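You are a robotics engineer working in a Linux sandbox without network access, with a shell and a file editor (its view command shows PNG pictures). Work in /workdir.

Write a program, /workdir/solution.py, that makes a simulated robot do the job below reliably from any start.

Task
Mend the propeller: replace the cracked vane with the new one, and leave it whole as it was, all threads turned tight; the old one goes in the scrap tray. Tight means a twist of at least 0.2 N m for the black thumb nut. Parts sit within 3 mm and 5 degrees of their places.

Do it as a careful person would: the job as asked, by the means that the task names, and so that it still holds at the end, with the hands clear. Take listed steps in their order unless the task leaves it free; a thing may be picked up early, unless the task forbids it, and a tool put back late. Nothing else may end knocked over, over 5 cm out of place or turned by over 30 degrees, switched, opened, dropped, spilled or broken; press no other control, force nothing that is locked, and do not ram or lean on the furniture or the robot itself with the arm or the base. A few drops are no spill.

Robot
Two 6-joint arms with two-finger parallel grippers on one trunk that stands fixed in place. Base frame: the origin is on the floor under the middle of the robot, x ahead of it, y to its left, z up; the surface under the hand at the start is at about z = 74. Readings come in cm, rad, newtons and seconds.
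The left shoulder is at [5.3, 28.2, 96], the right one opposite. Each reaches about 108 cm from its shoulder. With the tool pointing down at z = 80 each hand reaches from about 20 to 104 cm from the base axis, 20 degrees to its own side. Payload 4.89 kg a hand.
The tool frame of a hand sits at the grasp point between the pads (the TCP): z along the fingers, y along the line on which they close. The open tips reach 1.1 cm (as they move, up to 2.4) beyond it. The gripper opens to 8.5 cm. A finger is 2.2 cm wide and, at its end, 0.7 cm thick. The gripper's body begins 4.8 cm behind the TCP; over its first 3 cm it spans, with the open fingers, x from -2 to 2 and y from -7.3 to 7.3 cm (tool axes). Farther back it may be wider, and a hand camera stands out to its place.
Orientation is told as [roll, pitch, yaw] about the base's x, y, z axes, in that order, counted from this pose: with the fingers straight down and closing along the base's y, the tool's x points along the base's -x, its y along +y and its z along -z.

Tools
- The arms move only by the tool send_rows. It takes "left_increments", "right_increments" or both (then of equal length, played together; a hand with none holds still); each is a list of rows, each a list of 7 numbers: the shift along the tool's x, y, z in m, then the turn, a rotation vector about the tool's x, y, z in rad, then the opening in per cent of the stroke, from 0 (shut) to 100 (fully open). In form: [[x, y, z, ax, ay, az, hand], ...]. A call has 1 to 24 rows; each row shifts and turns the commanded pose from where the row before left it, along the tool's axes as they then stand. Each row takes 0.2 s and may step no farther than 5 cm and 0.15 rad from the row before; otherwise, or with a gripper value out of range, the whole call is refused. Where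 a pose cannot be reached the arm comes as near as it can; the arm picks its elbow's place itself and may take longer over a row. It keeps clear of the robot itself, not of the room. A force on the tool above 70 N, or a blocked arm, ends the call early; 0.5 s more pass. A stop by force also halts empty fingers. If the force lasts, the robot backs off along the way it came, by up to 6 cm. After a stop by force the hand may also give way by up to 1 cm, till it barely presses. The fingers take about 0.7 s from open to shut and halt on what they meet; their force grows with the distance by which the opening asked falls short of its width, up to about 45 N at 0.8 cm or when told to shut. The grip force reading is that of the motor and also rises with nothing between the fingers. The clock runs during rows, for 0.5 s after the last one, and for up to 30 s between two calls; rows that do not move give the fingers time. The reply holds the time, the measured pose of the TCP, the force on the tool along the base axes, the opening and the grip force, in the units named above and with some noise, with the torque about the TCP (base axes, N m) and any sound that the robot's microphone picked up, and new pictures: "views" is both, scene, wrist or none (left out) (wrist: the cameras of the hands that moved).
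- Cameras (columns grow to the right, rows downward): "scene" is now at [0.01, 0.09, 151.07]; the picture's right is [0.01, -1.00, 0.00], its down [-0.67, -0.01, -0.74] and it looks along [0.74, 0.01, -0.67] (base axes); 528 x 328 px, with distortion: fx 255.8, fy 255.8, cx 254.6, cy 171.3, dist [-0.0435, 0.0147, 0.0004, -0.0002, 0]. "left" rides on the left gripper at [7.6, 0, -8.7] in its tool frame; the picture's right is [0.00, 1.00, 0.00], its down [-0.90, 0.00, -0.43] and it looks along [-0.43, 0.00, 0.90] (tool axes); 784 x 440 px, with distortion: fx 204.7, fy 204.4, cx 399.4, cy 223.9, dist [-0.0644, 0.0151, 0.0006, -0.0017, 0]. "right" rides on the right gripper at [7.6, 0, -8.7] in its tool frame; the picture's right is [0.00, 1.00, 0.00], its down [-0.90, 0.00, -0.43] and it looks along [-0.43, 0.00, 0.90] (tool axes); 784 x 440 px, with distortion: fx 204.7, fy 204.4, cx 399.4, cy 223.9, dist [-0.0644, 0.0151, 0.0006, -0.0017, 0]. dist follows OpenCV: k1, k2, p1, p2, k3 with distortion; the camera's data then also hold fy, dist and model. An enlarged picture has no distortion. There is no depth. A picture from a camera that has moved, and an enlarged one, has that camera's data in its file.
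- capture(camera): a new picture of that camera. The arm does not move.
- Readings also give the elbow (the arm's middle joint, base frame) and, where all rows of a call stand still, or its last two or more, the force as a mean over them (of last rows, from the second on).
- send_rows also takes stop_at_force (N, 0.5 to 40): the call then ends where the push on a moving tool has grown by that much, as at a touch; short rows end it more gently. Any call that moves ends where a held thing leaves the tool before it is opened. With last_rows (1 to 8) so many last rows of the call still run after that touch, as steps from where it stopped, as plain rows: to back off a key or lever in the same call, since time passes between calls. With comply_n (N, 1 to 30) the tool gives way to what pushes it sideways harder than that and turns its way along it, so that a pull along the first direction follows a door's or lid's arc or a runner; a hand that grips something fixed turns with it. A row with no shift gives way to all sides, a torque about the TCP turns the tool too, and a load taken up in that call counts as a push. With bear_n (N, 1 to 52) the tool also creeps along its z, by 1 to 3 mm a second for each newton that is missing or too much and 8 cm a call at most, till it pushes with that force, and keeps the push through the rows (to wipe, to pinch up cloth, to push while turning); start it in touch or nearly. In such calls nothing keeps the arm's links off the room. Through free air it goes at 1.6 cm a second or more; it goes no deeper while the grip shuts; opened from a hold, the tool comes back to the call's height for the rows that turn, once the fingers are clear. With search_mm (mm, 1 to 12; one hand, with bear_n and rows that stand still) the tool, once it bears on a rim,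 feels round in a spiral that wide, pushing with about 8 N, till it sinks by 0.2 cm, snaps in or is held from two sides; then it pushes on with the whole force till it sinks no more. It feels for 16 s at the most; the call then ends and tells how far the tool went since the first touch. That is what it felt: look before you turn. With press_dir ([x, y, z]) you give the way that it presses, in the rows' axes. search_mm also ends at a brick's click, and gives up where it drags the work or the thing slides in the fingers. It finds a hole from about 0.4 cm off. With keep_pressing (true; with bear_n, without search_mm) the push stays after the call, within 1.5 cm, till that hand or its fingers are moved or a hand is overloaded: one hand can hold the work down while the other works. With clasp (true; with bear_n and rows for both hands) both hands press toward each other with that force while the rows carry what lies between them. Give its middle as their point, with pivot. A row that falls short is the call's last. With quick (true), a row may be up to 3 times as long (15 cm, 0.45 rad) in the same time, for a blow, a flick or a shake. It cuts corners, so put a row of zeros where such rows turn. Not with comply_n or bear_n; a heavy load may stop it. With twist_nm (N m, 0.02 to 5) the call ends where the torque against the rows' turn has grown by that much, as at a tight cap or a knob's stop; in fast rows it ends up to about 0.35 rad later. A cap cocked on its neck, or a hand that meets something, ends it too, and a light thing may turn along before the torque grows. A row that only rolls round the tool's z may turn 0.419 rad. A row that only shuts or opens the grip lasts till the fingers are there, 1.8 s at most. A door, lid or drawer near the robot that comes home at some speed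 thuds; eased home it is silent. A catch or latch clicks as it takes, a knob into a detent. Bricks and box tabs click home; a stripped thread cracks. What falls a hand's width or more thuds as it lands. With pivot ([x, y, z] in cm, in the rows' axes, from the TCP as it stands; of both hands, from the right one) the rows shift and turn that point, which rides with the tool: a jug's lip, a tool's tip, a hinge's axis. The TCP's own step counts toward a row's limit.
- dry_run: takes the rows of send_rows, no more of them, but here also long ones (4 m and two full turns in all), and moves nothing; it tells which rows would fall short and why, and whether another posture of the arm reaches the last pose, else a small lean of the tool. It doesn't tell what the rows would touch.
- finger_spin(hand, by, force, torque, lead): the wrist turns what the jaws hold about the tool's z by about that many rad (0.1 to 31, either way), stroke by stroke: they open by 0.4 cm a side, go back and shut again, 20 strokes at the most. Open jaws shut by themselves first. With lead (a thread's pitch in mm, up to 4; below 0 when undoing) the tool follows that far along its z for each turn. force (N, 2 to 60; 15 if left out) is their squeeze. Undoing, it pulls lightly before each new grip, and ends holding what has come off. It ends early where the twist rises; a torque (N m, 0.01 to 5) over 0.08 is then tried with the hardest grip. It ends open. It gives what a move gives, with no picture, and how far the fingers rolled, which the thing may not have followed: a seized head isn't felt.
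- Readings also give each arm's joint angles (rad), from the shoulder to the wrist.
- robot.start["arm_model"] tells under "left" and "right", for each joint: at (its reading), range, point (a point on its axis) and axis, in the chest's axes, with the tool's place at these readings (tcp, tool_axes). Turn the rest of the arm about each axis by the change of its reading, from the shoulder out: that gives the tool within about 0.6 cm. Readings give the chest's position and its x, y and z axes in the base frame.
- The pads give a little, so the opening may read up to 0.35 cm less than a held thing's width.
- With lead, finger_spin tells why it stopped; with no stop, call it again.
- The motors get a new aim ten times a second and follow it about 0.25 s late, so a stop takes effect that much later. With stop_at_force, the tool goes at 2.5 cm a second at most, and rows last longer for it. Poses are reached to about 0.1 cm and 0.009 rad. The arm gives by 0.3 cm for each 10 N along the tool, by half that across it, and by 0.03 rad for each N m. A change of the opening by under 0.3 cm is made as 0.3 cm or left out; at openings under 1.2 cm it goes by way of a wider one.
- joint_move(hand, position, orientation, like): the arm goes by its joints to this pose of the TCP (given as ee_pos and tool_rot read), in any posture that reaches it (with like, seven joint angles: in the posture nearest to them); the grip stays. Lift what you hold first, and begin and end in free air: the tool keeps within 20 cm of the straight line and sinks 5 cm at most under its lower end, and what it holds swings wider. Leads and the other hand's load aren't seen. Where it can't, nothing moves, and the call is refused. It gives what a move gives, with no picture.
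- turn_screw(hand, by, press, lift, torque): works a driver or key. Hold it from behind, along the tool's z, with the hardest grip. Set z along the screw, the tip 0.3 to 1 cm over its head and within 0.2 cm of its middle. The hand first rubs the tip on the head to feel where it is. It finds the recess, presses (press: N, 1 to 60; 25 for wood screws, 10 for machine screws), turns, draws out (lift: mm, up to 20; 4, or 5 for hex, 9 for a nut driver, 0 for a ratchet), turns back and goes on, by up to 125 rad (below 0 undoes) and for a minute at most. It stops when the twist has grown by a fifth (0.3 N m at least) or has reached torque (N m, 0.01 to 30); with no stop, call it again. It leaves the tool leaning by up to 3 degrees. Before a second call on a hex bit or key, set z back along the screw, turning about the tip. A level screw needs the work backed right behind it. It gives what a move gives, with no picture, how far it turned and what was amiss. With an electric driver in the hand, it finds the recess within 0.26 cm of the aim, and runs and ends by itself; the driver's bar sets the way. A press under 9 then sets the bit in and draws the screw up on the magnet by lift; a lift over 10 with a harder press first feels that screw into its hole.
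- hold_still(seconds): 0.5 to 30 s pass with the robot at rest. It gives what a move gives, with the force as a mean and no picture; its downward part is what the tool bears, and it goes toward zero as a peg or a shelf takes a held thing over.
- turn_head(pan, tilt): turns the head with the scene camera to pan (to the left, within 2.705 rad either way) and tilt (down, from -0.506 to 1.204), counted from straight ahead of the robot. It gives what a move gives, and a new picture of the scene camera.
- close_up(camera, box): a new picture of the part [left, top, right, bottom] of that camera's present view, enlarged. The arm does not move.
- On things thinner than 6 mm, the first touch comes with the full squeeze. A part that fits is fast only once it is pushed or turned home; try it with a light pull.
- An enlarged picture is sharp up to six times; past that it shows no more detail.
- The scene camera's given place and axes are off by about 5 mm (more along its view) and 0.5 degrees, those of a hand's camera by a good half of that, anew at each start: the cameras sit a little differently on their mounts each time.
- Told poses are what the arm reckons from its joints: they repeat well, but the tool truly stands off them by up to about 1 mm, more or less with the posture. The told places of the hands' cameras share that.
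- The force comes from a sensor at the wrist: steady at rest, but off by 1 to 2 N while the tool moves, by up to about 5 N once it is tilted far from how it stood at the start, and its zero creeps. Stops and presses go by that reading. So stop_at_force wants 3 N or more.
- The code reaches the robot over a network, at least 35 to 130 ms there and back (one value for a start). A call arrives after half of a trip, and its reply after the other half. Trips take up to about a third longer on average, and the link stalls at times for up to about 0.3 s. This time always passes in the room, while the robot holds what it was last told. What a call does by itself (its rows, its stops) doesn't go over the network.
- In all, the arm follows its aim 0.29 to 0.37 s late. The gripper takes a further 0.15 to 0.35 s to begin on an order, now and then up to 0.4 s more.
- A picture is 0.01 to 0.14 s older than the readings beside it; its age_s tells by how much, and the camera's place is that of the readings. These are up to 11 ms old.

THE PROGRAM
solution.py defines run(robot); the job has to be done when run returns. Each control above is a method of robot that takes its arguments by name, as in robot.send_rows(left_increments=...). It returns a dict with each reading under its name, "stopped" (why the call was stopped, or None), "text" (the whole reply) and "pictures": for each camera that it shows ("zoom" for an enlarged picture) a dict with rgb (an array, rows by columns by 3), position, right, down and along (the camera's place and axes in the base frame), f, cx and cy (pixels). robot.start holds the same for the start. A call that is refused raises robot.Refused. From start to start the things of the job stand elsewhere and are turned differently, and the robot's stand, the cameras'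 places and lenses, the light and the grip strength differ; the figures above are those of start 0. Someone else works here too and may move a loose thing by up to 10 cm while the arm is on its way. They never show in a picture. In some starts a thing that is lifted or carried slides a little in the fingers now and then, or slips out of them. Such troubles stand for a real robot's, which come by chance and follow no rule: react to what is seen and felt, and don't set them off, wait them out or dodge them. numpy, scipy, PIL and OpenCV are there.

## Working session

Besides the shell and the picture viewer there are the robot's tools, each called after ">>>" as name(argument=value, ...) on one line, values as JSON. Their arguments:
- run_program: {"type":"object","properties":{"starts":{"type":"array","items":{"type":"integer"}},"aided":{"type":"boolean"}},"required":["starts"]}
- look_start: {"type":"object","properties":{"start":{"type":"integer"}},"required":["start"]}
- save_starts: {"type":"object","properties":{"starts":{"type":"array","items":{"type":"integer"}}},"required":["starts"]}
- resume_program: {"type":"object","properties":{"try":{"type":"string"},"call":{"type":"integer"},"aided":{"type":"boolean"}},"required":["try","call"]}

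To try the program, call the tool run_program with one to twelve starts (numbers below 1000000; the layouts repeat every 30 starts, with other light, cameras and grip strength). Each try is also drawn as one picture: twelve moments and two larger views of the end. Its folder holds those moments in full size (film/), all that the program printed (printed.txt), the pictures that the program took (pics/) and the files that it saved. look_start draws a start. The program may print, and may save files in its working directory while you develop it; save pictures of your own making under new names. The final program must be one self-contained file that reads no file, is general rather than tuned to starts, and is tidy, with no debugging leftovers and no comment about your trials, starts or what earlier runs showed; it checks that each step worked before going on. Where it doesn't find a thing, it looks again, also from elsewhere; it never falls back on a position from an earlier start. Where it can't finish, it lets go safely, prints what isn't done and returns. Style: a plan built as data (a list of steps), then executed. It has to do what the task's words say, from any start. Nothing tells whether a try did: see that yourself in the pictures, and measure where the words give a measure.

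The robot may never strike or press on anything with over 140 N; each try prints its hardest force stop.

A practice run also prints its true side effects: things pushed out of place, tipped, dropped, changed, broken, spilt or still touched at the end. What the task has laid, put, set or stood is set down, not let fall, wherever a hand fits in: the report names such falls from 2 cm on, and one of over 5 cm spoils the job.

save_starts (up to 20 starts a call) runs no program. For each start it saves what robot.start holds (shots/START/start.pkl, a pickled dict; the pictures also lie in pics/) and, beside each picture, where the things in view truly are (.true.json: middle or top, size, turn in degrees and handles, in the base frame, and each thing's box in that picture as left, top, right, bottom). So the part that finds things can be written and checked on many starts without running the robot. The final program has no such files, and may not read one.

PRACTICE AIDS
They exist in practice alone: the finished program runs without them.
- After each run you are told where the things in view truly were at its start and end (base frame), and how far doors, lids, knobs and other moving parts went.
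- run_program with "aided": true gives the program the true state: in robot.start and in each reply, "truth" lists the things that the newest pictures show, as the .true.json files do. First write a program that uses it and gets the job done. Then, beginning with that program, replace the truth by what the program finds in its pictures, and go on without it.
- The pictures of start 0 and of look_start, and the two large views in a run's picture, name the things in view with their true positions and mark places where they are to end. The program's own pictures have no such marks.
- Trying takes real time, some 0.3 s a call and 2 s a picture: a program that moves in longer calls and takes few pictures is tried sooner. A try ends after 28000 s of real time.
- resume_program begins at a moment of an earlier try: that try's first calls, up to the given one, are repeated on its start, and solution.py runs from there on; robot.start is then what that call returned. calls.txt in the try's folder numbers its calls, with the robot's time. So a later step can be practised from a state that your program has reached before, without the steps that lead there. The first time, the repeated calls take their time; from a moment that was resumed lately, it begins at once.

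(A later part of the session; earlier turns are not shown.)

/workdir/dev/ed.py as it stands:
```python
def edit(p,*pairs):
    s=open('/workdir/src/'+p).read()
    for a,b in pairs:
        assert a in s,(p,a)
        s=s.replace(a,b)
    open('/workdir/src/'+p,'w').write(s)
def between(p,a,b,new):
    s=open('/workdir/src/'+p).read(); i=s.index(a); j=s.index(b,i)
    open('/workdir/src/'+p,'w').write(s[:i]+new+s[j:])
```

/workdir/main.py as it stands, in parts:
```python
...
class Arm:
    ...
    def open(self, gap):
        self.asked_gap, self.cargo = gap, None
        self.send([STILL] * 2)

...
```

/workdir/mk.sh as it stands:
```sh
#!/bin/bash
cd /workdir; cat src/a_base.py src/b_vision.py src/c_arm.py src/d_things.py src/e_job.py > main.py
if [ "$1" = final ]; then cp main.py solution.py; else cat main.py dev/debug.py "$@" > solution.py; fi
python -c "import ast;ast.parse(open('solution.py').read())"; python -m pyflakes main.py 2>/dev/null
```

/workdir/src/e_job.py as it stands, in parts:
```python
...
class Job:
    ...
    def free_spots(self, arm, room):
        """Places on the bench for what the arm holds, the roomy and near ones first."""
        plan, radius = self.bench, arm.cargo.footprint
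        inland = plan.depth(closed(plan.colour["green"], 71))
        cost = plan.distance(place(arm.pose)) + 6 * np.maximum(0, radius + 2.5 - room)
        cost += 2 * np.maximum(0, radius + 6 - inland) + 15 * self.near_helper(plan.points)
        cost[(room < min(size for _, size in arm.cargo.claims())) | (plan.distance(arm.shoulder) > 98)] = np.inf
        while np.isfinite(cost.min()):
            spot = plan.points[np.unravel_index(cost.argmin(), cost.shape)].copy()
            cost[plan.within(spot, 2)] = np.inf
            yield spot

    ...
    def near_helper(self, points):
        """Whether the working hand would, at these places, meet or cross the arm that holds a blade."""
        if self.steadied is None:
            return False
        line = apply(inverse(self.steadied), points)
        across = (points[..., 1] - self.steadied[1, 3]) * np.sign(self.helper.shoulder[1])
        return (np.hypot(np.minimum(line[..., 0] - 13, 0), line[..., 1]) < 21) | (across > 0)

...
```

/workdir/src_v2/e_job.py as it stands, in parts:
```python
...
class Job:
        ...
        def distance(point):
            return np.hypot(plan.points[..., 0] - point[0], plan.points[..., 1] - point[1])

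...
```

>>> run_program(starts=[61,62,64,68,71,72,73,74,80,81,88,56])

```text
start 61: the program ran to its end; ended at 964 s after 455 calls; force stops 0; side effects: none; picture: runs/030_start61/film.png
truly, at the start (base frame, cm): propeller hub middle [83.2, -10.7, 76.3], turned -29.0 degrees; vane middle [90.9, -15.0, 75.5], turned -29.0 degrees; vane middle [90.8, -6.2, 75.5], turned 31.0 degrees; vane middle [83.1, -1.9, 75.5], turned 91.0 degrees; vane middle [75.5, -6.4, 75.5], turned 151.0 degrees; vane middle [75.6, -15.2, 75.5], turned -149.0 degrees; vane middle [86.3, -45.5, 75.4], turned 0.0 degrees; clamp plate middle [83.2, -10.8, 77.2], turned -29.0 degrees; black thumb nut middle [87.0, -10.7, 78.0], turned -29.0 degrees; black thumb nut middle [81.3, -7.5, 78.0], turned -29.0 degrees; black thumb nut middle [81.4, -14.1, 78.0], turned -29.0 degrees; cracked vane middle [83.3, -19.5, 75.5], turned -89.0 degrees; scrap tray top [80.1, 26.8, 74.4], turned -61.0 degrees; scrap tray middle [80.1, 26.8, 75.7], turned -61.0 degrees
truly, at the end (base frame, cm): propeller hub middle [82.8, -11.0, 76.3], turned -38.0 degrees; vane middle [89.6, -16.5, 75.5], turned -40.0 degrees; vane middle [91.1, -7.8, 75.5], turned 20.0 degrees; vane middle [84.2, -2.2, 75.5], turned 80.0 degrees; vane middle [75.8, -5.7, 75.5], turned 144.0 degrees; vane middle [74.6, -14.2, 75.5], turned -159.0 degrees; vane middle [81.4, -19.7, 75.5], turned -100.0 degrees; clamp plate middle [82.8, -11.0, 77.2], turned -37.0 degrees; black thumb nut middle [81.4, -7.5, 78.0], turned 77.0 degrees; black thumb nut middle [86.6, -11.5, 78.0], turned 67.0 degrees; black thumb nut middle [80.5, -14.0, 78.0], turned 73.0 degrees; cracked vane middle [80.3, 27.3, 75.1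], turned -149.0 degrees; scrap tray top [80.1, 26.8, 74.4], turned -61.0 degrees; scrap tray middle [80.1, 26.8, 75.7], turned -61.0 degrees

start 62: the program ran to its end; ended at 1060 s after 509 calls; force stops 0; side effects: none; picture: runs/030_start62/film.png
truly, at the start (base frame, cm): propeller hub middle [84.2, 13.2, 76.3], turned -114.0 degrees; vane middle [80.6, 5.2, 75.5], turned -114.0 degrees; vane middle [89.3, 6.1, 75.5], turned -54.0 degrees; vane middle [92.9, 14.1, 75.5], turned 6.0 degrees; vane middle [87.8, 21.2, 75.5], turned 66.0 degrees; vane middle [79.0, 20.3, 75.5], turned 126.0 degrees; vane middle [81.3, -35.5, 75.4], turned 0.0 degrees; clamp plate middle [84.1, 13.2, 77.2], turned -114.0 degrees; black thumb nut middle [84.5, 9.4, 78.0], turned -114.0 degrees; black thumb nut middle [87.2, 15.4, 78.0], turned -114.0 degrees; black thumb nut middle [80.7, 14.8, 78.0], turned -114.0 degrees; cracked vane middle [75.4, 12.3, 75.5], turned -174.0 degrees; scrap tray top [83.6, 39.8, 74.4], turned -105.0 degrees; scrap tray middle [83.6, 39.8, 75.7], turned -105.0 degrees
truly, at the end (base frame, cm): propeller hub middle [84.0, 12.6, 76.3], turned -120.0 degrees; vane middle [79.7, 4.9, 75.5], turned -118.0 degrees; vane middle [88.3, 4.9, 75.5], turned -60.0 degrees; vane middle [92.7, 12.5, 75.5], turned 0.0 degrees; vane middle [88.4, 20.2, 75.5], turned 60.0 degrees; vane middle [79.6, 20.2, 75.5], turned 120.0 degrees; vane middle [75.1, 12.7, 75.5], turned 180.0 degrees; clamp plate middle [83.9, 12.6, 77.2], turned -121.0 degrees; black thumb nut middle [80.7, 14.5, 78.0], turned -11.0 degrees; black thumb nut middle [83.9, 8.8, 78.0], turned -17.0 degrees; black thumb nut middle [87.3, 14.4, 78.0], turned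 -13.0 degrees; cracked vane middle [83.1, 40.3, 75.1], turned -13.0 degrees; scrap tray top [83.6, 39.8, 74.4], turned -105.0 degrees; scrap tray middle [83.6, 39.8, 75.7], turned -105.0 degrees
put nut 1 on its stud: a finger came down on the nut

start 64: the program ran to its end; ended at 1175 s after 587 calls; force stops 0; side effects: none; picture: runs/030_start64/film.png
truly, at the start (base frame, cm): propeller hub middle [79.8, -3.5, 76.3], turned -42.0 degrees; vane middle [86.4, -9.4, 75.5], turned -42.0 degrees; vane middle [88.2, -0.8, 75.5], turned 18.0 degrees; vane middle [81.6, 5.1, 75.5], turned 78.0 degrees; vane middle [73.3, 2.4, 75.5], turned 138.0 degrees; vane middle [71.5, -6.2, 75.5], turned -162.0 degrees; vane middle [81.3, -35.5, 75.4], turned 0.0 degrees; clamp plate middle [79.8, -3.5, 77.2], turned -42.0 degrees; black thumb nut middle [83.5, -4.3, 78.0], turned -42.0 degrees; black thumb nut middle [78.6, 0.1, 78.0], turned -42.0 degrees; black thumb nut middle [77.3, -6.3, 78.0], turned -42.0 degrees; cracked vane middle [78.0, -12.1, 75.5], turned -102.0 degrees; scrap tray top [80.1, 26.3, 74.4], turned -55.0 degrees; scrap tray middle [80.1, 26.3, 75.7], turned -55.0 degrees
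truly, at the end (base frame, cm): propeller hub middle [79.3, -2.8, 76.3], turned -51.0 degrees; vane middle [84.9, -9.6, 75.5], turned -50.0 degrees; vane middle [88.1, -1.5, 75.5], turned 9.0 degrees; vane middle [82.6, 5.4, 75.5], turned 68.0 degrees; vane middle [73.6, 3.8, 75.5], turned 131.0 degrees; vane middle [70.6, -4.2, 75.5], turned -172.0 degrees; vane middle [76.1, -11.0, 75.5], turned -112.0 degrees; clamp plate middle [79.3, -2.8, 77.2], turned -50.0 degrees; black thumb nut middle [82.9, -4.2, 78.0], turned 61.0 degrees; black thumb nut middle [76.4, -5.2, 78.0], turned 62.0 degrees; black thumb nut middle [78.7, 0.9, 78.0], turned 66.0 degrees; cracked vane middle [80.1, 26.8, 75.1], turned -142.0 degrees; scrap tray top [80.1, 26.3, 74.4], turned -55.0 degrees; scrap tray middle [80.1, 26.3, 75.7], turned -55.0 degrees
put the clamp plate back: the fingers shut to 0.0 cm instead of 3.0
put the clamp plate back: the clamp plate slipped out of the fingers
put the clamp plate back: the clamp plate slipped out of the fingers

start 68: the program ran to its end; ended at 1027 s after 476 calls; force stops 0; side effects: none; picture: runs/030_start68/film.png
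truly, at the start (base frame, cm): propeller hub middle [88.5, -28.1, 76.3], turned -34.0 degrees; vane middle [95.8, -32.9, 75.5], turned -33.0 degrees; vane middle [96.3, -24.2, 75.5], turned 26.0 degrees; vane middle [89.0, -19.3, 75.5], turned 87.0 degrees; vane middle [81.1, -23.2, 75.5], turned 146.0 degrees; vane middle [80.6, -32.0, 75.5], turned -154.0 degrees; vane middle [86.3, -50.5, 75.4], turned 0.0 degrees; clamp plate middle [88.5, -28.1, 77.2], turned -34.0 degrees; black thumb nut middle [92.3, -28.3, 78.0], turned -34.0 degrees; black thumb nut middle [86.8, -24.7, 78.0], turned -34.0 degrees; black thumb nut middle [86.4, -31.3, 78.0], turned -34.0 degrees; cracked vane middle [87.9, -36.9, 75.5], turned -94.0 degrees; scrap tray top [88.4, 18.4, 74.4], turned -113.0 degrees; scrap tray middle [88.4, 18.4, 75.7], turned -113.0 degrees
truly, at the end (base frame, cm): propeller hub middle [88.1, -28.0, 76.3], turned -41.0 degrees; vane middle [94.7, -33.8, 75.5], turned -42.0 degrees; vane middle [96.5, -25.2, 75.5], turned 19.0 degrees; vane middle [89.9, -19.3, 75.5], turned 78.0 degrees; vane middle [81.4, -22.4, 75.5], turned 141.0 degrees; vane middle [79.8, -30.8, 75.5], turned -161.0 degrees; vane middle [86.4, -36.6, 75.5], turned -101.0 degrees; clamp plate middle [88.0, -28.0, 77.2], turned -41.0 degrees; black thumb nut middle [91.9, -28.7, 78.0], turned 62.0 degrees; black thumb nut middle [86.9, -24.4, 78.0], turned 72.0 degrees; black thumb nut middle [85.6, -30.9, 78.0], turned 64.0 degrees; cracked vane middle [87.3, 19.6, 75.1], turned -45.0 degrees; scrap tray top [88.4, 18.4, 74.4], turned -113.0 degrees

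start 71: the program ran to its end; ended at 921 s after 455 calls; force stops 0; side effects: none; picture: runs/030_start71/film.png
truly, at the start (base frame, cm): propeller hub middle [78.5, 5.7, 76.3], turned -47.0 degrees; vane middle [84.5, -0.8, 75.5], turned -47.0 degrees; vane middle [87.1, 7.6, 75.5], turned 12.0 degrees; vane middle [81.2, 14.1, 75.5], turned 73.0 degrees; vane middle [72.6, 12.2, 75.5], turned 132.0 degrees; vane middle [69.9, 3.8, 75.5], turned -167.0 degrees; vane middle [81.3, -40.5, 75.4], turned 0.0 degrees; clamp plate middle [78.5, 5.7, 77.2], turned -47.0 degrees; black thumb nut middle [82.2, 4.6, 78.0], turned -47.0 degrees; black thumb nut middle [77.7, 9.4, 78.0], turned -47.0 degrees; black thumb nut middle [75.7, 3.1, 78.0], turned -47.0 degrees; cracked vane middle [75.9, -2.7, 75.5], turned -107.0 degrees; scrap tray top [83.8, 33.9, 74.4], turned -92.0 degrees
truly, at the end (base frame, cm): propeller hub middle [78.6, 4.8, 76.3], turned -52.0 degrees; vane middle [83.9, -2.1, 75.5], turned -52.0 degrees; vane middle [87.3, 6.1, 75.5], turned 8.0 degrees; vane middle [81.9, 13.0, 75.5], turned 68.0 degrees; vane middle [73.2, 11.8, 75.5], turned 128.0 degrees; vane middle [69.9, 3.4, 75.5], turned -170.0 degrees; vane middle [75.2, -3.4, 75.5], turned -113.0 degrees; clamp plate middle [78.5, 4.8, 77.2], turned -52.0 degrees; black thumb nut middle [82.1, 3.4, 78.0], turned 52.0 degrees; black thumb nut middle [75.6, 2.5, 78.0], turned 55.0 degrees; black thumb nut middle [78.0, 8.6, 78.0], turned 64.0 degrees; cracked vane middle [83.2, 33.4, 75.1], turned 0.0 degrees; scrap tray top [83.8, 33.9, 74.4], turned -92.0 degrees; scrap tray middle [83.8, 33.9, 75.7], turned -92.0 degrees

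start 72: the program ran to its end; ended at 933 s after 449 calls; force stops 0; side effects: none; picture: runs/030_start72/film.png
truly, at the start (base frame, cm): propeller hub middle [84.2, 5.2, 76.3], turned -59.0 degrees; vane middle [88.8, -2.4, 75.5], turned -59.0 degrees; vane middle [93.0, 5.3, 75.5], turned 1.0 degrees; vane middle [88.5, 12.9, 75.5], turned 61.0 degrees; vane middle [79.7, 12.7, 75.5], turned 121.0 degrees; vane middle [75.4, 5.1, 75.5], turned -179.0 degrees; vane middle [86.3, -35.5, 75.4], turned 0.0 degrees; clamp plate middle [84.2, 5.2, 77.2], turned -59.0 degrees; black thumb nut middle [87.6, 3.3, 78.0], turned -59.0 degrees; black thumb nut middle [84.2, 9.0, 78.0], turned -59.0 degrees; black thumb nut middle [81.0, 3.2, 78.0], turned -59.0 degrees; cracked vane middle [80.0, -2.5, 75.5], turned -119.0 degrees; scrap tray top [83.2, 38.7, 74.4], turned -90.0 degrees; scrap tray middle [83.2, 38.7, 75.7], turned -90.0 degrees
truly, at the end (base frame, cm): propeller hub middle [84.2, 4.9, 76.3], turned -61.0 degrees; vane middle [88.4, -2.8, 75.5], turned -61.0 degrees; vane middle [93.0, 4.6, 75.5], turned -2.0 degrees; vane middle [88.9, 12.4, 75.5], turned 58.0 degrees; vane middle [80.0, 12.7, 75.5], turned 118.0 degrees; vane middle [75.4, 4.9, 75.5], turned -179.0 degrees; vane middle [79.6, -2.6, 75.5], turned -122.0 degrees; clamp plate middle [84.2, 4.9, 77.2], turned -61.0 degrees; black thumb nut middle [80.9, 3.1, 78.0], turned 44.0 degrees; black thumb nut middle [84.3, 8.7, 78.0], turned 54.0 degrees; black thumb nut middle [87.5, 2.9, 78.0], turned 44.0 degrees; cracked vane middle [82.8, 39.4, 75.1], turned 1.0 degrees; scrap tray top [83.2, 38.7, 74.4], turned -90.0 degrees; scrap tray middle [83.2,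 38.7, 75.7], turned -90.0 degrees

start 73: the program ran to its end; ended at 939 s after 465 calls; force stops 0; side effects: none; picture: runs/030_start73/film.png
truly, at the start (base frame, cm): propeller hub middle [91.0, -17.1, 76.3], turned -88.0 degrees; vane middle [91.3, -25.8, 75.5], turned -88.0 degrees; vane middle [98.8, -21.2, 75.5], turned -28.0 degrees; vane middle [98.5, -12.4, 75.5], turned 32.0 degrees; vane middle [90.7, -8.3, 75.5], turned 92.0 degrees; vane middle [83.3, -12.9, 75.5], turned 152.0 degrees; vane middle [86.3, -50.5, 75.4], turned 0.0 degrees; clamp plate middle [91.0, -17.1, 77.2], turned -88.0 degrees; black thumb nut middle [93.0, -20.3, 78.0], turned -88.0 degrees; black thumb nut middle [92.8, -13.7, 78.0], turned -88.0 degrees; black thumb nut middle [87.2, -17.2, 78.0], turned -88.0 degrees; cracked vane middle [83.5, -21.7, 75.5], turned -148.0 degrees; scrap tray top [85.3, 18.5, 74.4], turned -58.0 degrees; scrap tray middle [85.3, 18.5, 75.7], turned -58.0 degrees
truly, at the end (base frame, cm): propeller hub middle [89.2, -17.9, 76.3], turned -98.0 degrees; vane middle [87.8, -26.6, 75.5], turned -100.0 degrees; vane middle [96.1, -23.4, 75.5], turned -38.0 degrees; vane middle [97.4, -14.8, 75.5], turned 21.0 degrees; vane middle [90.6, -9.2, 75.5], turned 80.0 degrees; vane middle [82.2, -12.6, 75.5], turned 144.0 degrees; vane middle [80.9, -21.1, 75.5], turned -159.0 degrees; clamp plate middle [89.1, -17.9, 77.2], turned -98.0 degrees; black thumb nut middle [91.5, -14.9, 78.0], turned 18.0 degrees; black thumb nut middle [85.4, -17.4, 78.0], turned 17.0 degrees; black thumb nut middle [90.6, -21.5, 78.0], turned 9.0 degrees; cracked vane middle [86.0, 18.2, 75.1], turned -146.0 degrees; scrap tray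 top [85.3, 18.5, 74.4], turned -58.0 degrees

start 74: the program ran to its end; ended at 905 s after 465 calls; force stops 0; side effects: none; picture: runs/030_start74/film.png
truly, at the start (base frame, cm): propeller hub middle [80.1, 12.6, 76.3], turned -48.0 degrees; vane middle [86.0, 6.1, 75.5], turned -48.0 degrees; vane middle [88.7, 14.5, 75.5], turned 12.0 degrees; vane middle [82.8, 21.0, 75.5], turned 72.0 degrees; vane middle [74.2, 19.1, 75.5], turned 132.0 degrees; vane middle [71.5, 10.7, 75.5], turned -168.0 degrees; vane middle [81.3, -35.5, 75.4], turned 0.0 degrees; clamp plate middle [80.1, 12.6, 77.2], turned -48.0 degrees; black thumb nut middle [83.7, 11.4, 78.0], turned -48.0 degrees; black thumb nut middle [79.3, 16.3, 78.0], turned -48.0 degrees; black thumb nut middle [77.3, 10.0, 78.0], turned -48.0 degrees; cracked vane middle [77.4, 4.2, 75.5], turned -108.0 degrees; scrap tray top [75.9, 39.0, 74.4], turned -106.0 degrees; scrap tray middle [75.9, 39.0, 75.7], turned -106.0 degrees
truly, at the end (base frame, cm): propeller hub middle [79.3, 12.3, 76.3], turned -54.0 degrees; vane middle [84.4, 5.2, 75.5], turned -54.0 degrees; vane middle [88.0, 13.2, 75.5], turned 5.0 degrees; vane middle [83.0, 20.3, 75.5], turned 65.0 degrees; vane middle [74.1, 19.5, 75.5], turned 126.0 degrees; vane middle [70.6, 11.2, 75.5], turned -172.0 degrees; vane middle [75.6, 4.3, 75.5], turned -115.0 degrees; clamp plate middle [79.3, 12.4, 77.2], turned -54.0 degrees; black thumb nut middle [78.9, 16.1, 78.0], turned 53.0 degrees; black thumb nut middle [76.2, 10.1, 78.0], turned 50.0 degrees; black thumb nut middle [82.8, 10.8, 78.0], turned 53.0 degrees; cracked vane middle [75.5, 39.5, 75.1], turned -15.0 degrees; scrap tray top [75.9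, 39.0, 74.4], turned -106.0 degrees; scrap tray middle [75.9, 39.0, 75.7], turned -106.0 degrees

start 80: the program ran to its end; ended at 935 s after 458 calls; force stops 0; side effects: none; picture: runs/030_start80/film.png
truly, at the start (base frame, cm): propeller hub middle [79.9, 0.7, 76.3], turned -137.0 degrees; vane middle [73.4, -5.3, 75.5], turned -137.0 degrees; vane middle [81.8, -7.9, 75.5], turned -77.0 degrees; vane middle [88.3, -1.9, 75.5], turned -17.0 degrees; vane middle [86.3, 6.6, 75.5], turned 43.0 degrees; vane middle [77.9, 9.2, 75.5], turned 103.0 degrees; vane middle [81.3, -40.5, 75.4], turned 0.0 degrees; clamp plate middle [79.9, 0.7, 77.2], turned -137.0 degrees; black thumb nut middle [78.7, -3.0, 78.0], turned -137.0 degrees; black thumb nut middle [83.6, 1.5, 78.0], turned -137.0 degrees; black thumb nut middle [77.3, 3.4, 78.0], turned -137.0 degrees; cracked vane middle [71.5, 3.3, 75.5], turned 163.0 degrees; scrap tray top [76.6, 33.3, 74.4], turned -97.0 degrees; scrap tray middle [76.6, 33.3, 75.7], turned -97.0 degrees
truly, at the end (base frame, cm): propeller hub middle [80.0, 0.0, 76.3], turned -143.0 degrees; vane middle [73.1, -5.4, 75.5], turned -141.0 degrees; vane middle [81.1, -8.7, 75.5], turned -82.0 degrees; vane middle [88.1, -3.5, 75.5], turned -23.0 degrees; vane middle [87.1, 5.3, 75.5], turned 37.0 degrees; vane middle [78.8, 8.7, 75.5], turned 98.0 degrees; vane middle [71.8, 3.4, 75.5], turned 158.0 degrees; clamp plate middle [80.0, 0.0, 77.2], turned -144.0 degrees; black thumb nut middle [77.7, 3.0, 78.0], turned -31.0 degrees; black thumb nut middle [78.5, -3.5, 78.0], turned -40.0 degrees; black thumb nut middle [83.8, 0.4, 78.0], turned -33.0 degrees; cracked vane middle [76.1, 33.6,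 75.1], turned -7.0 degrees; scrap tray top [76.6, 33.3, 74.4], turned -97.0 degrees; scrap tray middle [76.6, 33.3, 75.7], turned -97.0 degrees

start 81: the program ran to its end; ended at 1106 s after 557 calls; force stops 0; side effects: none; picture: runs/030_start81/film.png
truly, at the start (base frame, cm): propeller hub middle [90.5, -19.1, 76.3], turned -104.0 degrees; vane middle [88.4, -27.6, 75.5], turned -104.0 degrees; vane middle [96.9, -25.2, 75.5], turned -44.0 degrees; vane middle [99.0, -16.7, 75.5], turned 16.0 degrees; vane middle [92.7, -10.6, 75.5], turned 76.0 degrees; vane middle [84.2, -13.0, 75.5], turned 136.0 degrees; vane middle [86.3, -40.5, 75.4], turned 0.0 degrees; clamp plate middle [90.5, -19.1, 77.2], turned -104.0 degrees; black thumb nut middle [86.8, -18.2, 78.0], turned -104.0 degrees; cracked vane middle [82.1, -21.5, 75.5], turned -164.0 degrees; scrap tray top [92.7, 14.0, 74.4], turned 169.0 degrees; scrap tray middle [92.7, 14.0, 75.7], turned 169.0 degrees
truly, at the end (base frame, cm): propeller hub middle [89.5, -19.5, 76.3], turned -117.0 degrees; vane middle [85.4, -27.3, 75.5], turned -118.0 degrees; vane middle [94.2, -26.9, 75.5], turned -58.0 degrees; vane middle [98.3, -19.0, 75.5], turned 3.0 degrees; vane middle [93.6, -11.6, 75.5], turned 62.0 degrees; vane middle [84.5, -12.2, 75.5], turned 125.0 degrees; vane middle [80.6, -19.8, 75.5], turned -178.0 degrees; clamp plate middle [89.4, -19.4, 77.2], turned -116.0 degrees; black thumb nut middle [89.7, -23.3, 78.0], turned -6.0 degrees; black thumb nut middle [92.6, -17.4, 78.0], turned 6.0 degrees; black thumb nut middle [86.1, -17.7, 78.0], turned -83.0 degrees; cracked vane middle [93.4, 14.2, 75.1], turned -123.0 degrees; scrap tray top [92.7, 14.0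, 74.4], turned 169.0 degrees
put nut 2 on its stud: the thumb nut slipped out of the fingers

start 88: the program ran to its end; ended at 1271 s after 596 calls; force stops 0; side effects: none; picture: runs/030_start88/film.png
truly, at the start (base frame, cm): propeller hub middle [87.1, -22.0, 76.3], turned -74.0 degrees; vane middle [89.6, -30.5, 75.5], turned -74.0 degrees; vane middle [95.6, -24.1, 75.5], turned -14.0 degrees; vane middle [93.2, -15.7, 75.5], turned 46.0 degrees; vane middle [84.7, -13.6, 75.5], turned 106.0 degrees; vane middle [78.6, -19.9, 75.5], turned 166.0 degrees; vane middle [86.3, -50.5, 75.4], turned 0.0 degrees; clamp plate middle [87.1, -22.0, 77.2], turned -74.0 degrees; black thumb nut middle [89.8, -24.6, 78.0], turned -74.0 degrees; black thumb nut middle [88.0, -18.3, 78.0], turned -74.0 degrees; black thumb nut middle [83.5, -23.1, 78.0], turned -74.0 degrees; cracked vane middle [81.0, -28.4, 75.5], turned -134.0 degrees; scrap tray top [96.5, 21.3, 74.4], turned -53.0 degrees; scrap tray middle [96.5, 21.3, 75.7], turned -53.0 degrees
truly, at the end (base frame, cm): propeller hub middle [85.8, -22.2, 76.3], turned -84.0 degrees; vane middle [86.6, -31.0, 75.5], turned -85.0 degrees; vane middle [93.9, -25.8, 75.5], turned -24.0 degrees; vane middle [93.1, -17.1, 75.5], turned 34.0 degrees; vane middle [84.8, -13.4, 75.5], turned 98.0 degrees; vane middle [77.8, -18.5, 75.5], turned 155.0 degrees; vane middle [78.6, -27.2, 75.5], turned -146.0 degrees; clamp plate middle [85.8, -22.2, 77.2], turned -84.0 degrees; black thumb nut middle [82.1, -22.5, 78.0], turned 30.0 degrees; black thumb nut middle [88.1, -25.3, 78.0], turned 135.0 degrees; black thumb nut middle [87.4, -18.7, 78.0], turned 32.0 degrees; cracked vane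 middle [96.6, 22.0, 75.1], turned -140.0 degrees; scrap tray top [96.5, 21.3, 74.4], turned -53.0 degrees
take off the clamp plate: the clamp plate slipped out of the fingers
put nut 3 on its stud: the thumb nut slipped out of the fingers

start 56: the program ran to its end; ended at 938 s after 451 calls; force stops 0; side effects: none; picture: runs/030_start56/film.png
truly, at the start (base frame, cm): propeller hub middle [82.4, -5.4, 76.3], turned -104.0 degrees; vane middle [80.3, -13.9, 75.5], turned -104.0 degrees; vane middle [88.7, -11.5, 75.5], turned -44.0 degrees; vane middle [90.8, -3.0, 75.5], turned 16.0 degrees; vane middle [84.5, 3.1, 75.5], turned 76.0 degrees; vane middle [76.0, 0.7, 75.5], turned 136.0 degrees; vane middle [81.3, -40.5, 75.4], turned 0.0 degrees; clamp plate middle [82.3, -5.4, 77.2], turned -104.0 degrees; black thumb nut middle [83.4, -9.0, 78.0], turned -104.0 degrees; black thumb nut middle [85.0, -2.7, 78.0], turned -104.0 degrees; black thumb nut middle [78.7, -4.5, 78.0], turned -104.0 degrees; cracked vane middle [73.9, -7.8, 75.5], turned -164.0 degrees; scrap tray top [80.6, 24.7, 74.4], turned -121.0 degrees; scrap tray middle [80.6, 24.7, 75.7], turned -121.0 degrees
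truly, at the end (base frame, cm): propeller hub middle [81.9, -5.1, 76.3], turned -109.0 degrees; vane middle [79.1, -13.5, 75.5], turned -108.0 degrees; vane middle [87.7, -11.8, 75.5], turned -48.0 degrees; vane middle [90.6, -3.5, 75.5], turned 10.0 degrees; vane middle [84.7, 3.2, 75.5], turned 72.0 degrees; vane middle [76.0, 1.4, 75.5], turned 133.0 degrees; vane middle [73.3, -6.9, 75.5], turned -168.0 degrees; clamp plate middle [81.8, -5.1, 77.2], turned -110.0 degrees; black thumb nut middle [82.6, -8.9, 78.0], turned -5.0 degrees; black thumb nut middle [84.8, -2.7, 78.0], turned -2.0 degrees; black thumb nut middle [78.3, -3.9, 78.0], turned 2.0 degrees; cracked vane middle [80.6, 25.3, 75.1], turned -29.0 degrees; scrap tray top [80.6, 24.7, 74.4], turned -121.0 degrees; scrap tray middle [80.6, 24.7, 75.7], turned -121.0 degrees
```

```bash
cd /workdir; awk '/== step 15/,/== step 17/' runs/030_start81/log.txt | grep -v "settle" | cut -c1-170; grep "^nut" runs/030_start81/log.txt | tr '\n' ';'; echo; echo ---- 88;  awk '/== step 17/,/== step 19/' runs/030_start88/log.txt | grep -v "settle" | cut -c1-170; grep "^nut" runs/030_start88/log.txt | tr '\n' ';'; ls runs/030_start81 | grep -v "state\|loc"; tail -5 runs/030_start81/printed.txt
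```

```text
== step 15 put nut 2 on its stud  (call 273, t 598, cpu 23)
    #275 t602 fit refine:thumb nut [87.01, -49.42, 74.0, 148.0, 0.0, 0.0] sh 1.00 n 68
      #280 t611 STOP stopped in row 6 (right hand): the held thing left the tool [86.99, -43.66, 81.54] F[-0.3, -0.6, 0.0]
put nut 2 on its stud: the thumb nut slipped out of the fingers
    make_out 0.88 [89.22, -52.06, 76.22, -168.5, 1.3, 179.2]
    make_out 1.00 [89.2, -52.06, 76.24, -177.0, 0.1, -179.9]
  LOC #301 thumb nut True mid [89.2, -52.1, 75.1] tilt 180 r 33.0 cpu 11 | None
  GRIP ([88.89, -53.21, 77.66, 75.0, -28.6, -0.0], 1.62, 0.0, 0.6)
      load 0.30
      load 1.13
      #314 t680 STOP stopped in row 13 (right hand): the force on the tool changed by as much as was asked [89.72, -50.69, 77.02] F[-0.5, 1.8, 0.7]
    make_out 0.92 [89.61, -51.1, 74.68, -93.6, 73.4, 2.1]
    make_out 0.99 [89.65, -51.11, 74.8, -96.9, 72.7, -0.3]
  LOC #330 thumb nut True mid [89.5, -52.2, 75.1] tilt 73 r 33.1 cpu 9 | None
  GRIP ([89.4, -53.27, 77.11, 83.4, -14.3, 0.0], 2.44, 0.0, 0.51)
      load -0.36
      load 0.43
      #341 t738 STOP stopped in row 11 (right hand): the force on the tool changed by as much as was asked [89.63, -52.2, 77.04] F[-0.7, 2.1, 1.5]
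    make_out 1.00 [89.57, -53.17, 74.03, -9.4, -0.4, 0.5]
    make_out 1.00 [89.54, -53.17, 74.05, -2.6, 0.5, 0.1]
  LOC #357 thumb nut True mid [89.6, -53.2, 75.2] tilt 0 r 34.1 cpu 11 | None
    #359 t776 fit refine:thumb nut [89.55, -53.15, 74.0, -2.6, 0.0, 0.0] sh 1.00 n 67
    #369 t793 fit refine:propeller [90.31, -19.04, 74.0, -168.3, 0.0, 0.0] sh 0.97 n 406
    #370 t793 fit gauge_nut: [86.7, -17.86, 80.89, 144.9, 0.1, 0.1] sh 1.00 n 47
      #371 t797 STOP stopped in row 14 (right hand): the force on the tool changed by as much as was asked [86.59, -17.83, 81.19] F[0.0, 0.0, 0.3]
    #374 t800 fit refine:propeller [90.26, -19.01, 74.0, -168.4, 0.0, 0.0] sh 0.96 n 421
    #375 t800 fit measure_nut: [86.65, -17.86, 77.51, 161.6, 0.0, 0.0] sh 0.98 n 66
done: put nut 2 on its stud
== step 16 run nut 2 down  (call 375, t 800, cpu 57)
    #377 t802 fit refine:propeller [90.24, -19.02, 74.0, -168.4, 0.0, 0.0] sh 0.97 n 477
      #379 t812 STOP stopped in row 24 (left hand): the force on the tool changed by as much as was asked [81.41, -9.16, 75.97] F[0.3, 0.9, 1.1]
    #381 t813 fit refine:propeller [90.26, -19.0, 74.0, -168.3, 0.0, 0.0] sh 0.96 n 475
    #382 t813 fit measure_nut: [86.67, -17.85, 77.52, 161.7, 0.0, 0.0] sh 1.00 n 67
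      #385 roll 5.80 p [86.5, -17.85, 81.3] F [-2.7, 0.0, 4.0] Tz 0.0 gap 2.39
      #387 roll 5.80 p [86.62, -17.77, 81.13] F [-0.2, 0.3, 1.1] Tz -0.01 gap 2.39
      #389 roll 5.80 p [86.58, -17.78, 81.13] F [-0.2, 0.2, 3.1] Tz 0.0 gap 2.44
      #391 roll 5.80 p [86.57, -17.8, 81.0] F [-0.5, -0.1, 0.3] Tz -0.02 gap 2.44
      #393 roll 5.80 p [86.59, -17.8, 80.83] F [0.8, 0.4, 0.7] Tz -0.01 gap 2.39
      #395 roll 5.80 p [86.63, -17.79, 80.86] F [1.2, -0.3, 0.9] Tz 0.01 gap 2.39
      #397 t871 STOP stopped in row 8 (right hand): the torque grew by the amount asked [86.58, -17.8, 80.8] F[0.4, -0.5, 0.8]
      #397 roll 5.80 p [86.58, -17.8, 80.8] F [0.4, -0.5, 0.8] Tz -0.13 gap 2.44
    #400 t874 fit refine:propeller [90.14, -19.2, 74.0, -172.3, 0.0, 0.0] sh 0.94 n 361
    #401 t874 fit measure_nut: [86.61, -17.77, 76.93, 157.7, 0.0, 0.0] sh 0.98 n 66
done: run nut 2 down
== step 17 put nut 3 on its stud  (call 401, t 874, cpu 58)
nut 1 took 0.41 N m;nut 2 took 0.38 N m;nut 3 took 0.43 N m;nut 1 took 0.44 N m;nut 2 took 0.46 N m;nut 3 took 0.44 N m;
---- 88
== step 17 put nut 3 on its stud  (call 354, t 826, cpu 48)
    #356 t830 fit refine:thumb nut [74.03, -43.5, 74.0, 150.4, 0.0, 0.0] sh 1.00 n 66
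      #361 t839 STOP stopped in row 5 (right hand): the held thing left the tool [77.34, -39.37, 81.53] F[-0.6, -0.3, 0.4]
put nut 3 on its stud: the thumb nut slipped out of the fingers
    make_out 0.98 [76.0, -47.32, 76.21, 135.6, 0.4, 179.3]
    make_out 1.00 [76.04, -47.31, 76.2, -179.3, 0.1, -179.9]
  LOC #382 thumb nut True mid [76.0, -47.3, 75.1] tilt 180 r 27.2 cpu 11 | None
  GRIP ([75.02, -46.72, 77.61, -30.0, -28.6, -0.0], 1.62, 0.0, 0.6)
      load -0.94
      load -0.60
      #395 t915 STOP stopped in row 12 (right hand): the force on the tool changed by as much as was asked [76.59, -44.16, 76.99] F[-1.6, 2.0, 1.1]
    make_out 0.90 [76.18, -43.98, 74.65, 111.2, 67.1, -39.6]
    make_out 0.99 [76.15, -44.0, 74.75, 152.2, 72.9, 0.3]
  LOC #412 thumb nut True mid [75.2, -43.5, 75.1] tilt 73 r 24.1 cpu 10 | None
  GRIP ([74.23, -42.97, 77.06, -28.1, -14.3, 0.0], 2.44, 0.0, 0.46)
      load -1.02
      load -0.28
      #425 t982 STOP stopped in row 10 (right hand): the force on the tool changed by as much as was asked [75.7, -43.6, 77.09] F[-1.9, 1.8, 0.9]
    make_out 1.00 [74.8, -43.18, 74.0, -14.7, 0.5, -0.2]
    make_out 1.00 [74.81, -43.18, 74.02, 1.4, 0.3, -0.0]
  LOC #442 thumb nut True mid [74.8, -43.2, 75.1] tilt 0 r 24.0 cpu 10 | None
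    #444 t1024 fit refine:thumb nut [74.86, -43.19, 74.0, 1.4, 0.0, 0.0] sh 1.00 n 68
    #453 t1040 fit refine:propeller [86.56, -22.2, 74.0, -137.0, 0.0, 0.0] sh 0.95 n 432
    #454 t1040 fit gauge_nut: [89.21, -24.99, 80.9, -48.0, -0.4, 0.1] sh 1.00 n 46
    #458 t1047 fit refine:propeller [86.58, -22.27, 74.0, -136.9, 0.0, 0.0] sh 0.94 n 463
    #459 t1047 fit measure_nut: [89.2, -25.01, 77.51, -46.9, 0.0, 0.0] sh 1.00 n 68
done: put nut 3 on its stud
== step 18 run nut 3 down  (call 459, t 1047, cpu 84)
    #462 t1055 fit refine:propeller [86.57, -22.28, 74.0, -136.7, 0.0, 0.0] sh 0.95 n 404
    #467 t1068 fit refine:propeller [86.56, -22.26, 74.0, -136.7, 0.0, 0.0] sh 0.95 n 402
    #468 t1068 fit measure_nut: [89.18, -25.03, 77.53, -46.7, 0.0, 0.0] sh 1.00 n 67
      #472 roll 5.80 p [89.1, -25.05, 81.33] F [-2.1, -1.9, 3.4] Tz 0.03 gap 2.40
      #474 roll 5.80 p [89.12, -25.04, 81.19] F [0.4, -0.8, 3.1] Tz 0.02 gap 2.40
      #476 roll 5.80 p [89.08, -25.04, 81.08] F [-2.4, -0.6, 3.1] Tz -0.01 gap 2.40
      #478 roll 5.80 p [89.08, -25.05, 80.93] F [0.5, -0.5, 3.5] Tz 0.05 gap 2.44
      #480 roll 5.80 p [89.1, -25.02, 80.91] F [0.2, -0.4, 3.6] Tz 0.01 gap 2.44
      #482 roll 5.80 p [89.11, -25.03, 80.7] F [0.6, 0.3, 0.9] Tz 0.02 gap 2.40
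      #484 t1128 STOP stopped in row 9 (right hand): the torque grew by the amount asked [89.15, -25.0, 80.81] F[0.9, -0.2, 1.3]
      #484 roll 5.80 p [89.15, -25.0, 80.81] F [0.9, -0.2, 1.3] Tz -0.11 gap 2.40
    #487 t1130 fit refine:propeller [86.54, -22.23, 74.0, -137.5, 0.0, 0.0] sh 0.96 n 497
    #488 t1130 fit measure_nut: [89.11, -25.0, 76.9, -47.5, 0.0, 0.0] sh 0.97 n 66
done: run nut 3 down
== step 19 bring the propeller back to its place  (call 488, t 1130, cpu 86)
nut 1 took 0.33 N m;nut 2 took 0.35 N m;nut 3 took 0.39 N m;nut 1 took 0.40 N m;nut 2 took 0.44 N m;nut 3 took 0.38 N m;calls.txt
film
film.png
log.txt
pics
printed.txt
solution.py
put nut 2 on its stud: the thumb nut slipped out of the fingers
```

```bash
cd /workdir && cp -r src src_v3 && cat > /tmp/e.py <<'EOF'
exec(open('dev/ed.py').read())
edit('e_job.py',("""        cost += 2 * np.maximum(0, radius + 6 - inland) + 15 * self.near_helper(plan.points)
""","""        cost += 4 * np.maximum(0, 15 - inland) + 2 * np.maximum(0, plan.distance(arm.shoulder) - 84)
        cost += 15 * self.near_helper(plan.points)
"""))
EOF
python /tmp/e.py; ./mk.sh; python dev/t15.py | cut -c1-100;  awk '/== step 13/,/== step 14/' runs/030_start62/log.txt | grep -v "settle" | cut -c1-170
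```

```text
0 r S t0 l tray [[76, -26], [88, -28], [82, -29], [83, -47]] 0.6s
1 r S t-56 l tray [[87, -33], [78, -32], [82, -38], [86, -57]] 1.6s
2 l S S t0 l tray [[75, 31], [75, -8], [88, 56], [71, -18]] 0.8s
3 r S t8 l tray [[88, -22], [76, -22], [82, -39], [94, -38]] 0.8s
4 r S t-20 l tray [[88, -24], [76, -26], [82, -28], [82, -46]] 1.3s
5 r S t-2 l tray [[89, -34], [80, -34], [86, -54], [78, -62]] 1.4s
6 r S t-16 l tray [[90, -34], [75, -37], [84, -41], [75, 9]] 1.6s
7 r S t-2 l tray [[88, -28], [76, -26], [81, -32], [82, -52]] 1.1s
8 r S S t0 r l tray [[86, -60], [80, -7], [78, -60], [80, 4]] 3.0s
9 l S t0 l tray [[87, 18], [75, 21], [89, 46], [77, 50]] 1.2s
10 r S t6 l tray [[87, -40], [80, -46], [92, -24], [90, -51]] 1.6s
11 l S t0 l tray [[88, 23], [78, 50], [87, 50], [70, -18]] 1.3s
12 l S t0 l tray [[88, 26], [80, 26], [81, 56], [91, 56]] 1.3s
13 r S t-38 l tray [[90, -40], [80, -38], [84, -44], [78, 1]] 2.3s
14 l S t0 l tray [[92, 32], [89, 50], [75, -10], [79, 55]] 0.5s
15 r S t-8 l tray [[92, -24], [81, -39], [90, -38], [75, -48]] 0.9s
16 l S t-20 l tray [[88, 27], [80, 25], [73, 22], [71, -16]] 1.1s
18 l S t0 l tray [[92, 20], [76, 44], [72, 20], [84, 52]] 0.9s
19 l S t-2 l tray [[88, 26], [75, 50], [95, 33], [73, -17]] 0.6s
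20 l S t10 l tray [[87, 20], [76, 22], [85, 48], [74, 52]] 0.7s
21 r S t-26 l tray [[88, -50], [80, -54], [88, -59], [78, 2]] 1.2s
22 l S t0 l tray [[76, 24], [88, 22], [76, 34], [76, 48]] 1.3s
23 r S t2 l tray [[83, -40], [94, -25], [92, -38], [76, -48]] 1.3s
24 r S t0 r tray [[94, -32], [82, -44], [90, -44], [76, -54]] 1.7s
25 l S t0 l tray [[92, 24], [74, 26], [74, 46], [71, -18]] 1.0s
26 r S t-12 l tray [[88, -27], [76, -27], [82, -32], [82, -52]] 1.0s
27 l S t0 l tray [[89, 28], [81, 26], [95, 34], [72, -16]] 0.6s
28 r S t-54 l tray [[80, -42], [87, -43], [86, -60], [80, 1]] 1.8s
29 r S t0 r tray [[94, -43], [80, -54], [90, -54], [72, -63]] 1.2s
== step 13 put nut 1 on its stud  (call 222, t 506, cpu 20)
    #224 t508 fit refine:thumb nut [65.37, 23.46, 74.0, 158.1, 0.0, 0.0] sh 0.00 n 68
    #225 match thumb nut 0.57 [71.37, 24.66, 74.0, 0.0]
    #227 t509 fit refine:thumb nut [70.84, 24.4, 74.0, 0.0, 0.0, 0.0] sh 0.99 n 68
      #229 t513 STOP stopped in row 4 (left hand): the force on the tool changed by as much as was asked [70.84, 24.41, 78.1] F[-0.5, 0.8, 3.0]
put nut 1 on its stud: a finger came down on the nut
    make_out 0.99 [70.77, 24.36, 74.05, 3.3, 0.4, -0.3]
    make_out 1.00 [70.78, 24.39, 74.08, -1.6, 0.3, -0.2]
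  LOC #246 thumb nut True mid [70.8, 24.4, 75.2] tilt 0 r 17.3 cpu 11 | None
  GRIP ([70.79, 24.39, 77.72, 135.0, 0.0, 0.0], 2.44, 0.0, 0.6)
      load -0.48
      load 0.10
      #259 t577 STOP stopped in row 12 (left hand): the force on the tool changed by as much as was asked [65.53, 23.62, 77.68] F[0.0, -0.2, 1.1]
    make_out 0.98 [65.54, 23.56, 74.05, 19.9, -0.1, -0.5]
    make_out 1.00 [65.53, 23.57, 74.08, -2.0, 0.4, 0.0]
  LOC #276 thumb nut True mid [65.5, 23.6, 75.2] tilt 0 r 21.1 cpu 10 | None
    #278 t616 fit refine:thumb nut [65.53, 23.56, 74.0, -2.0, 0.0, 0.0] sh 1.00 n 67
    #284 t628 fit refine:propeller [84.02, 13.11, 74.0, -173.4, 0.0, 0.0] sh 0.92 n 298
    #285 t628 fit gauge_nut: [86.85, 15.38, 80.77, 36.6, -0.2, 0.2] sh 1.00 n 46
    #292 t639 fit refine:propeller [84.07, 13.1, 74.0, -173.5, 0.0, 0.0] sh 0.92 n 335
    #293 t639 fit measure_nut: [87.09, 15.34, 77.55, 36.5, 0.0, 0.0] sh 1.00 n 68
done: put nut 1 on its stud
== step 14 run nut 1 down  (call 293, t 639, cpu 45)
```

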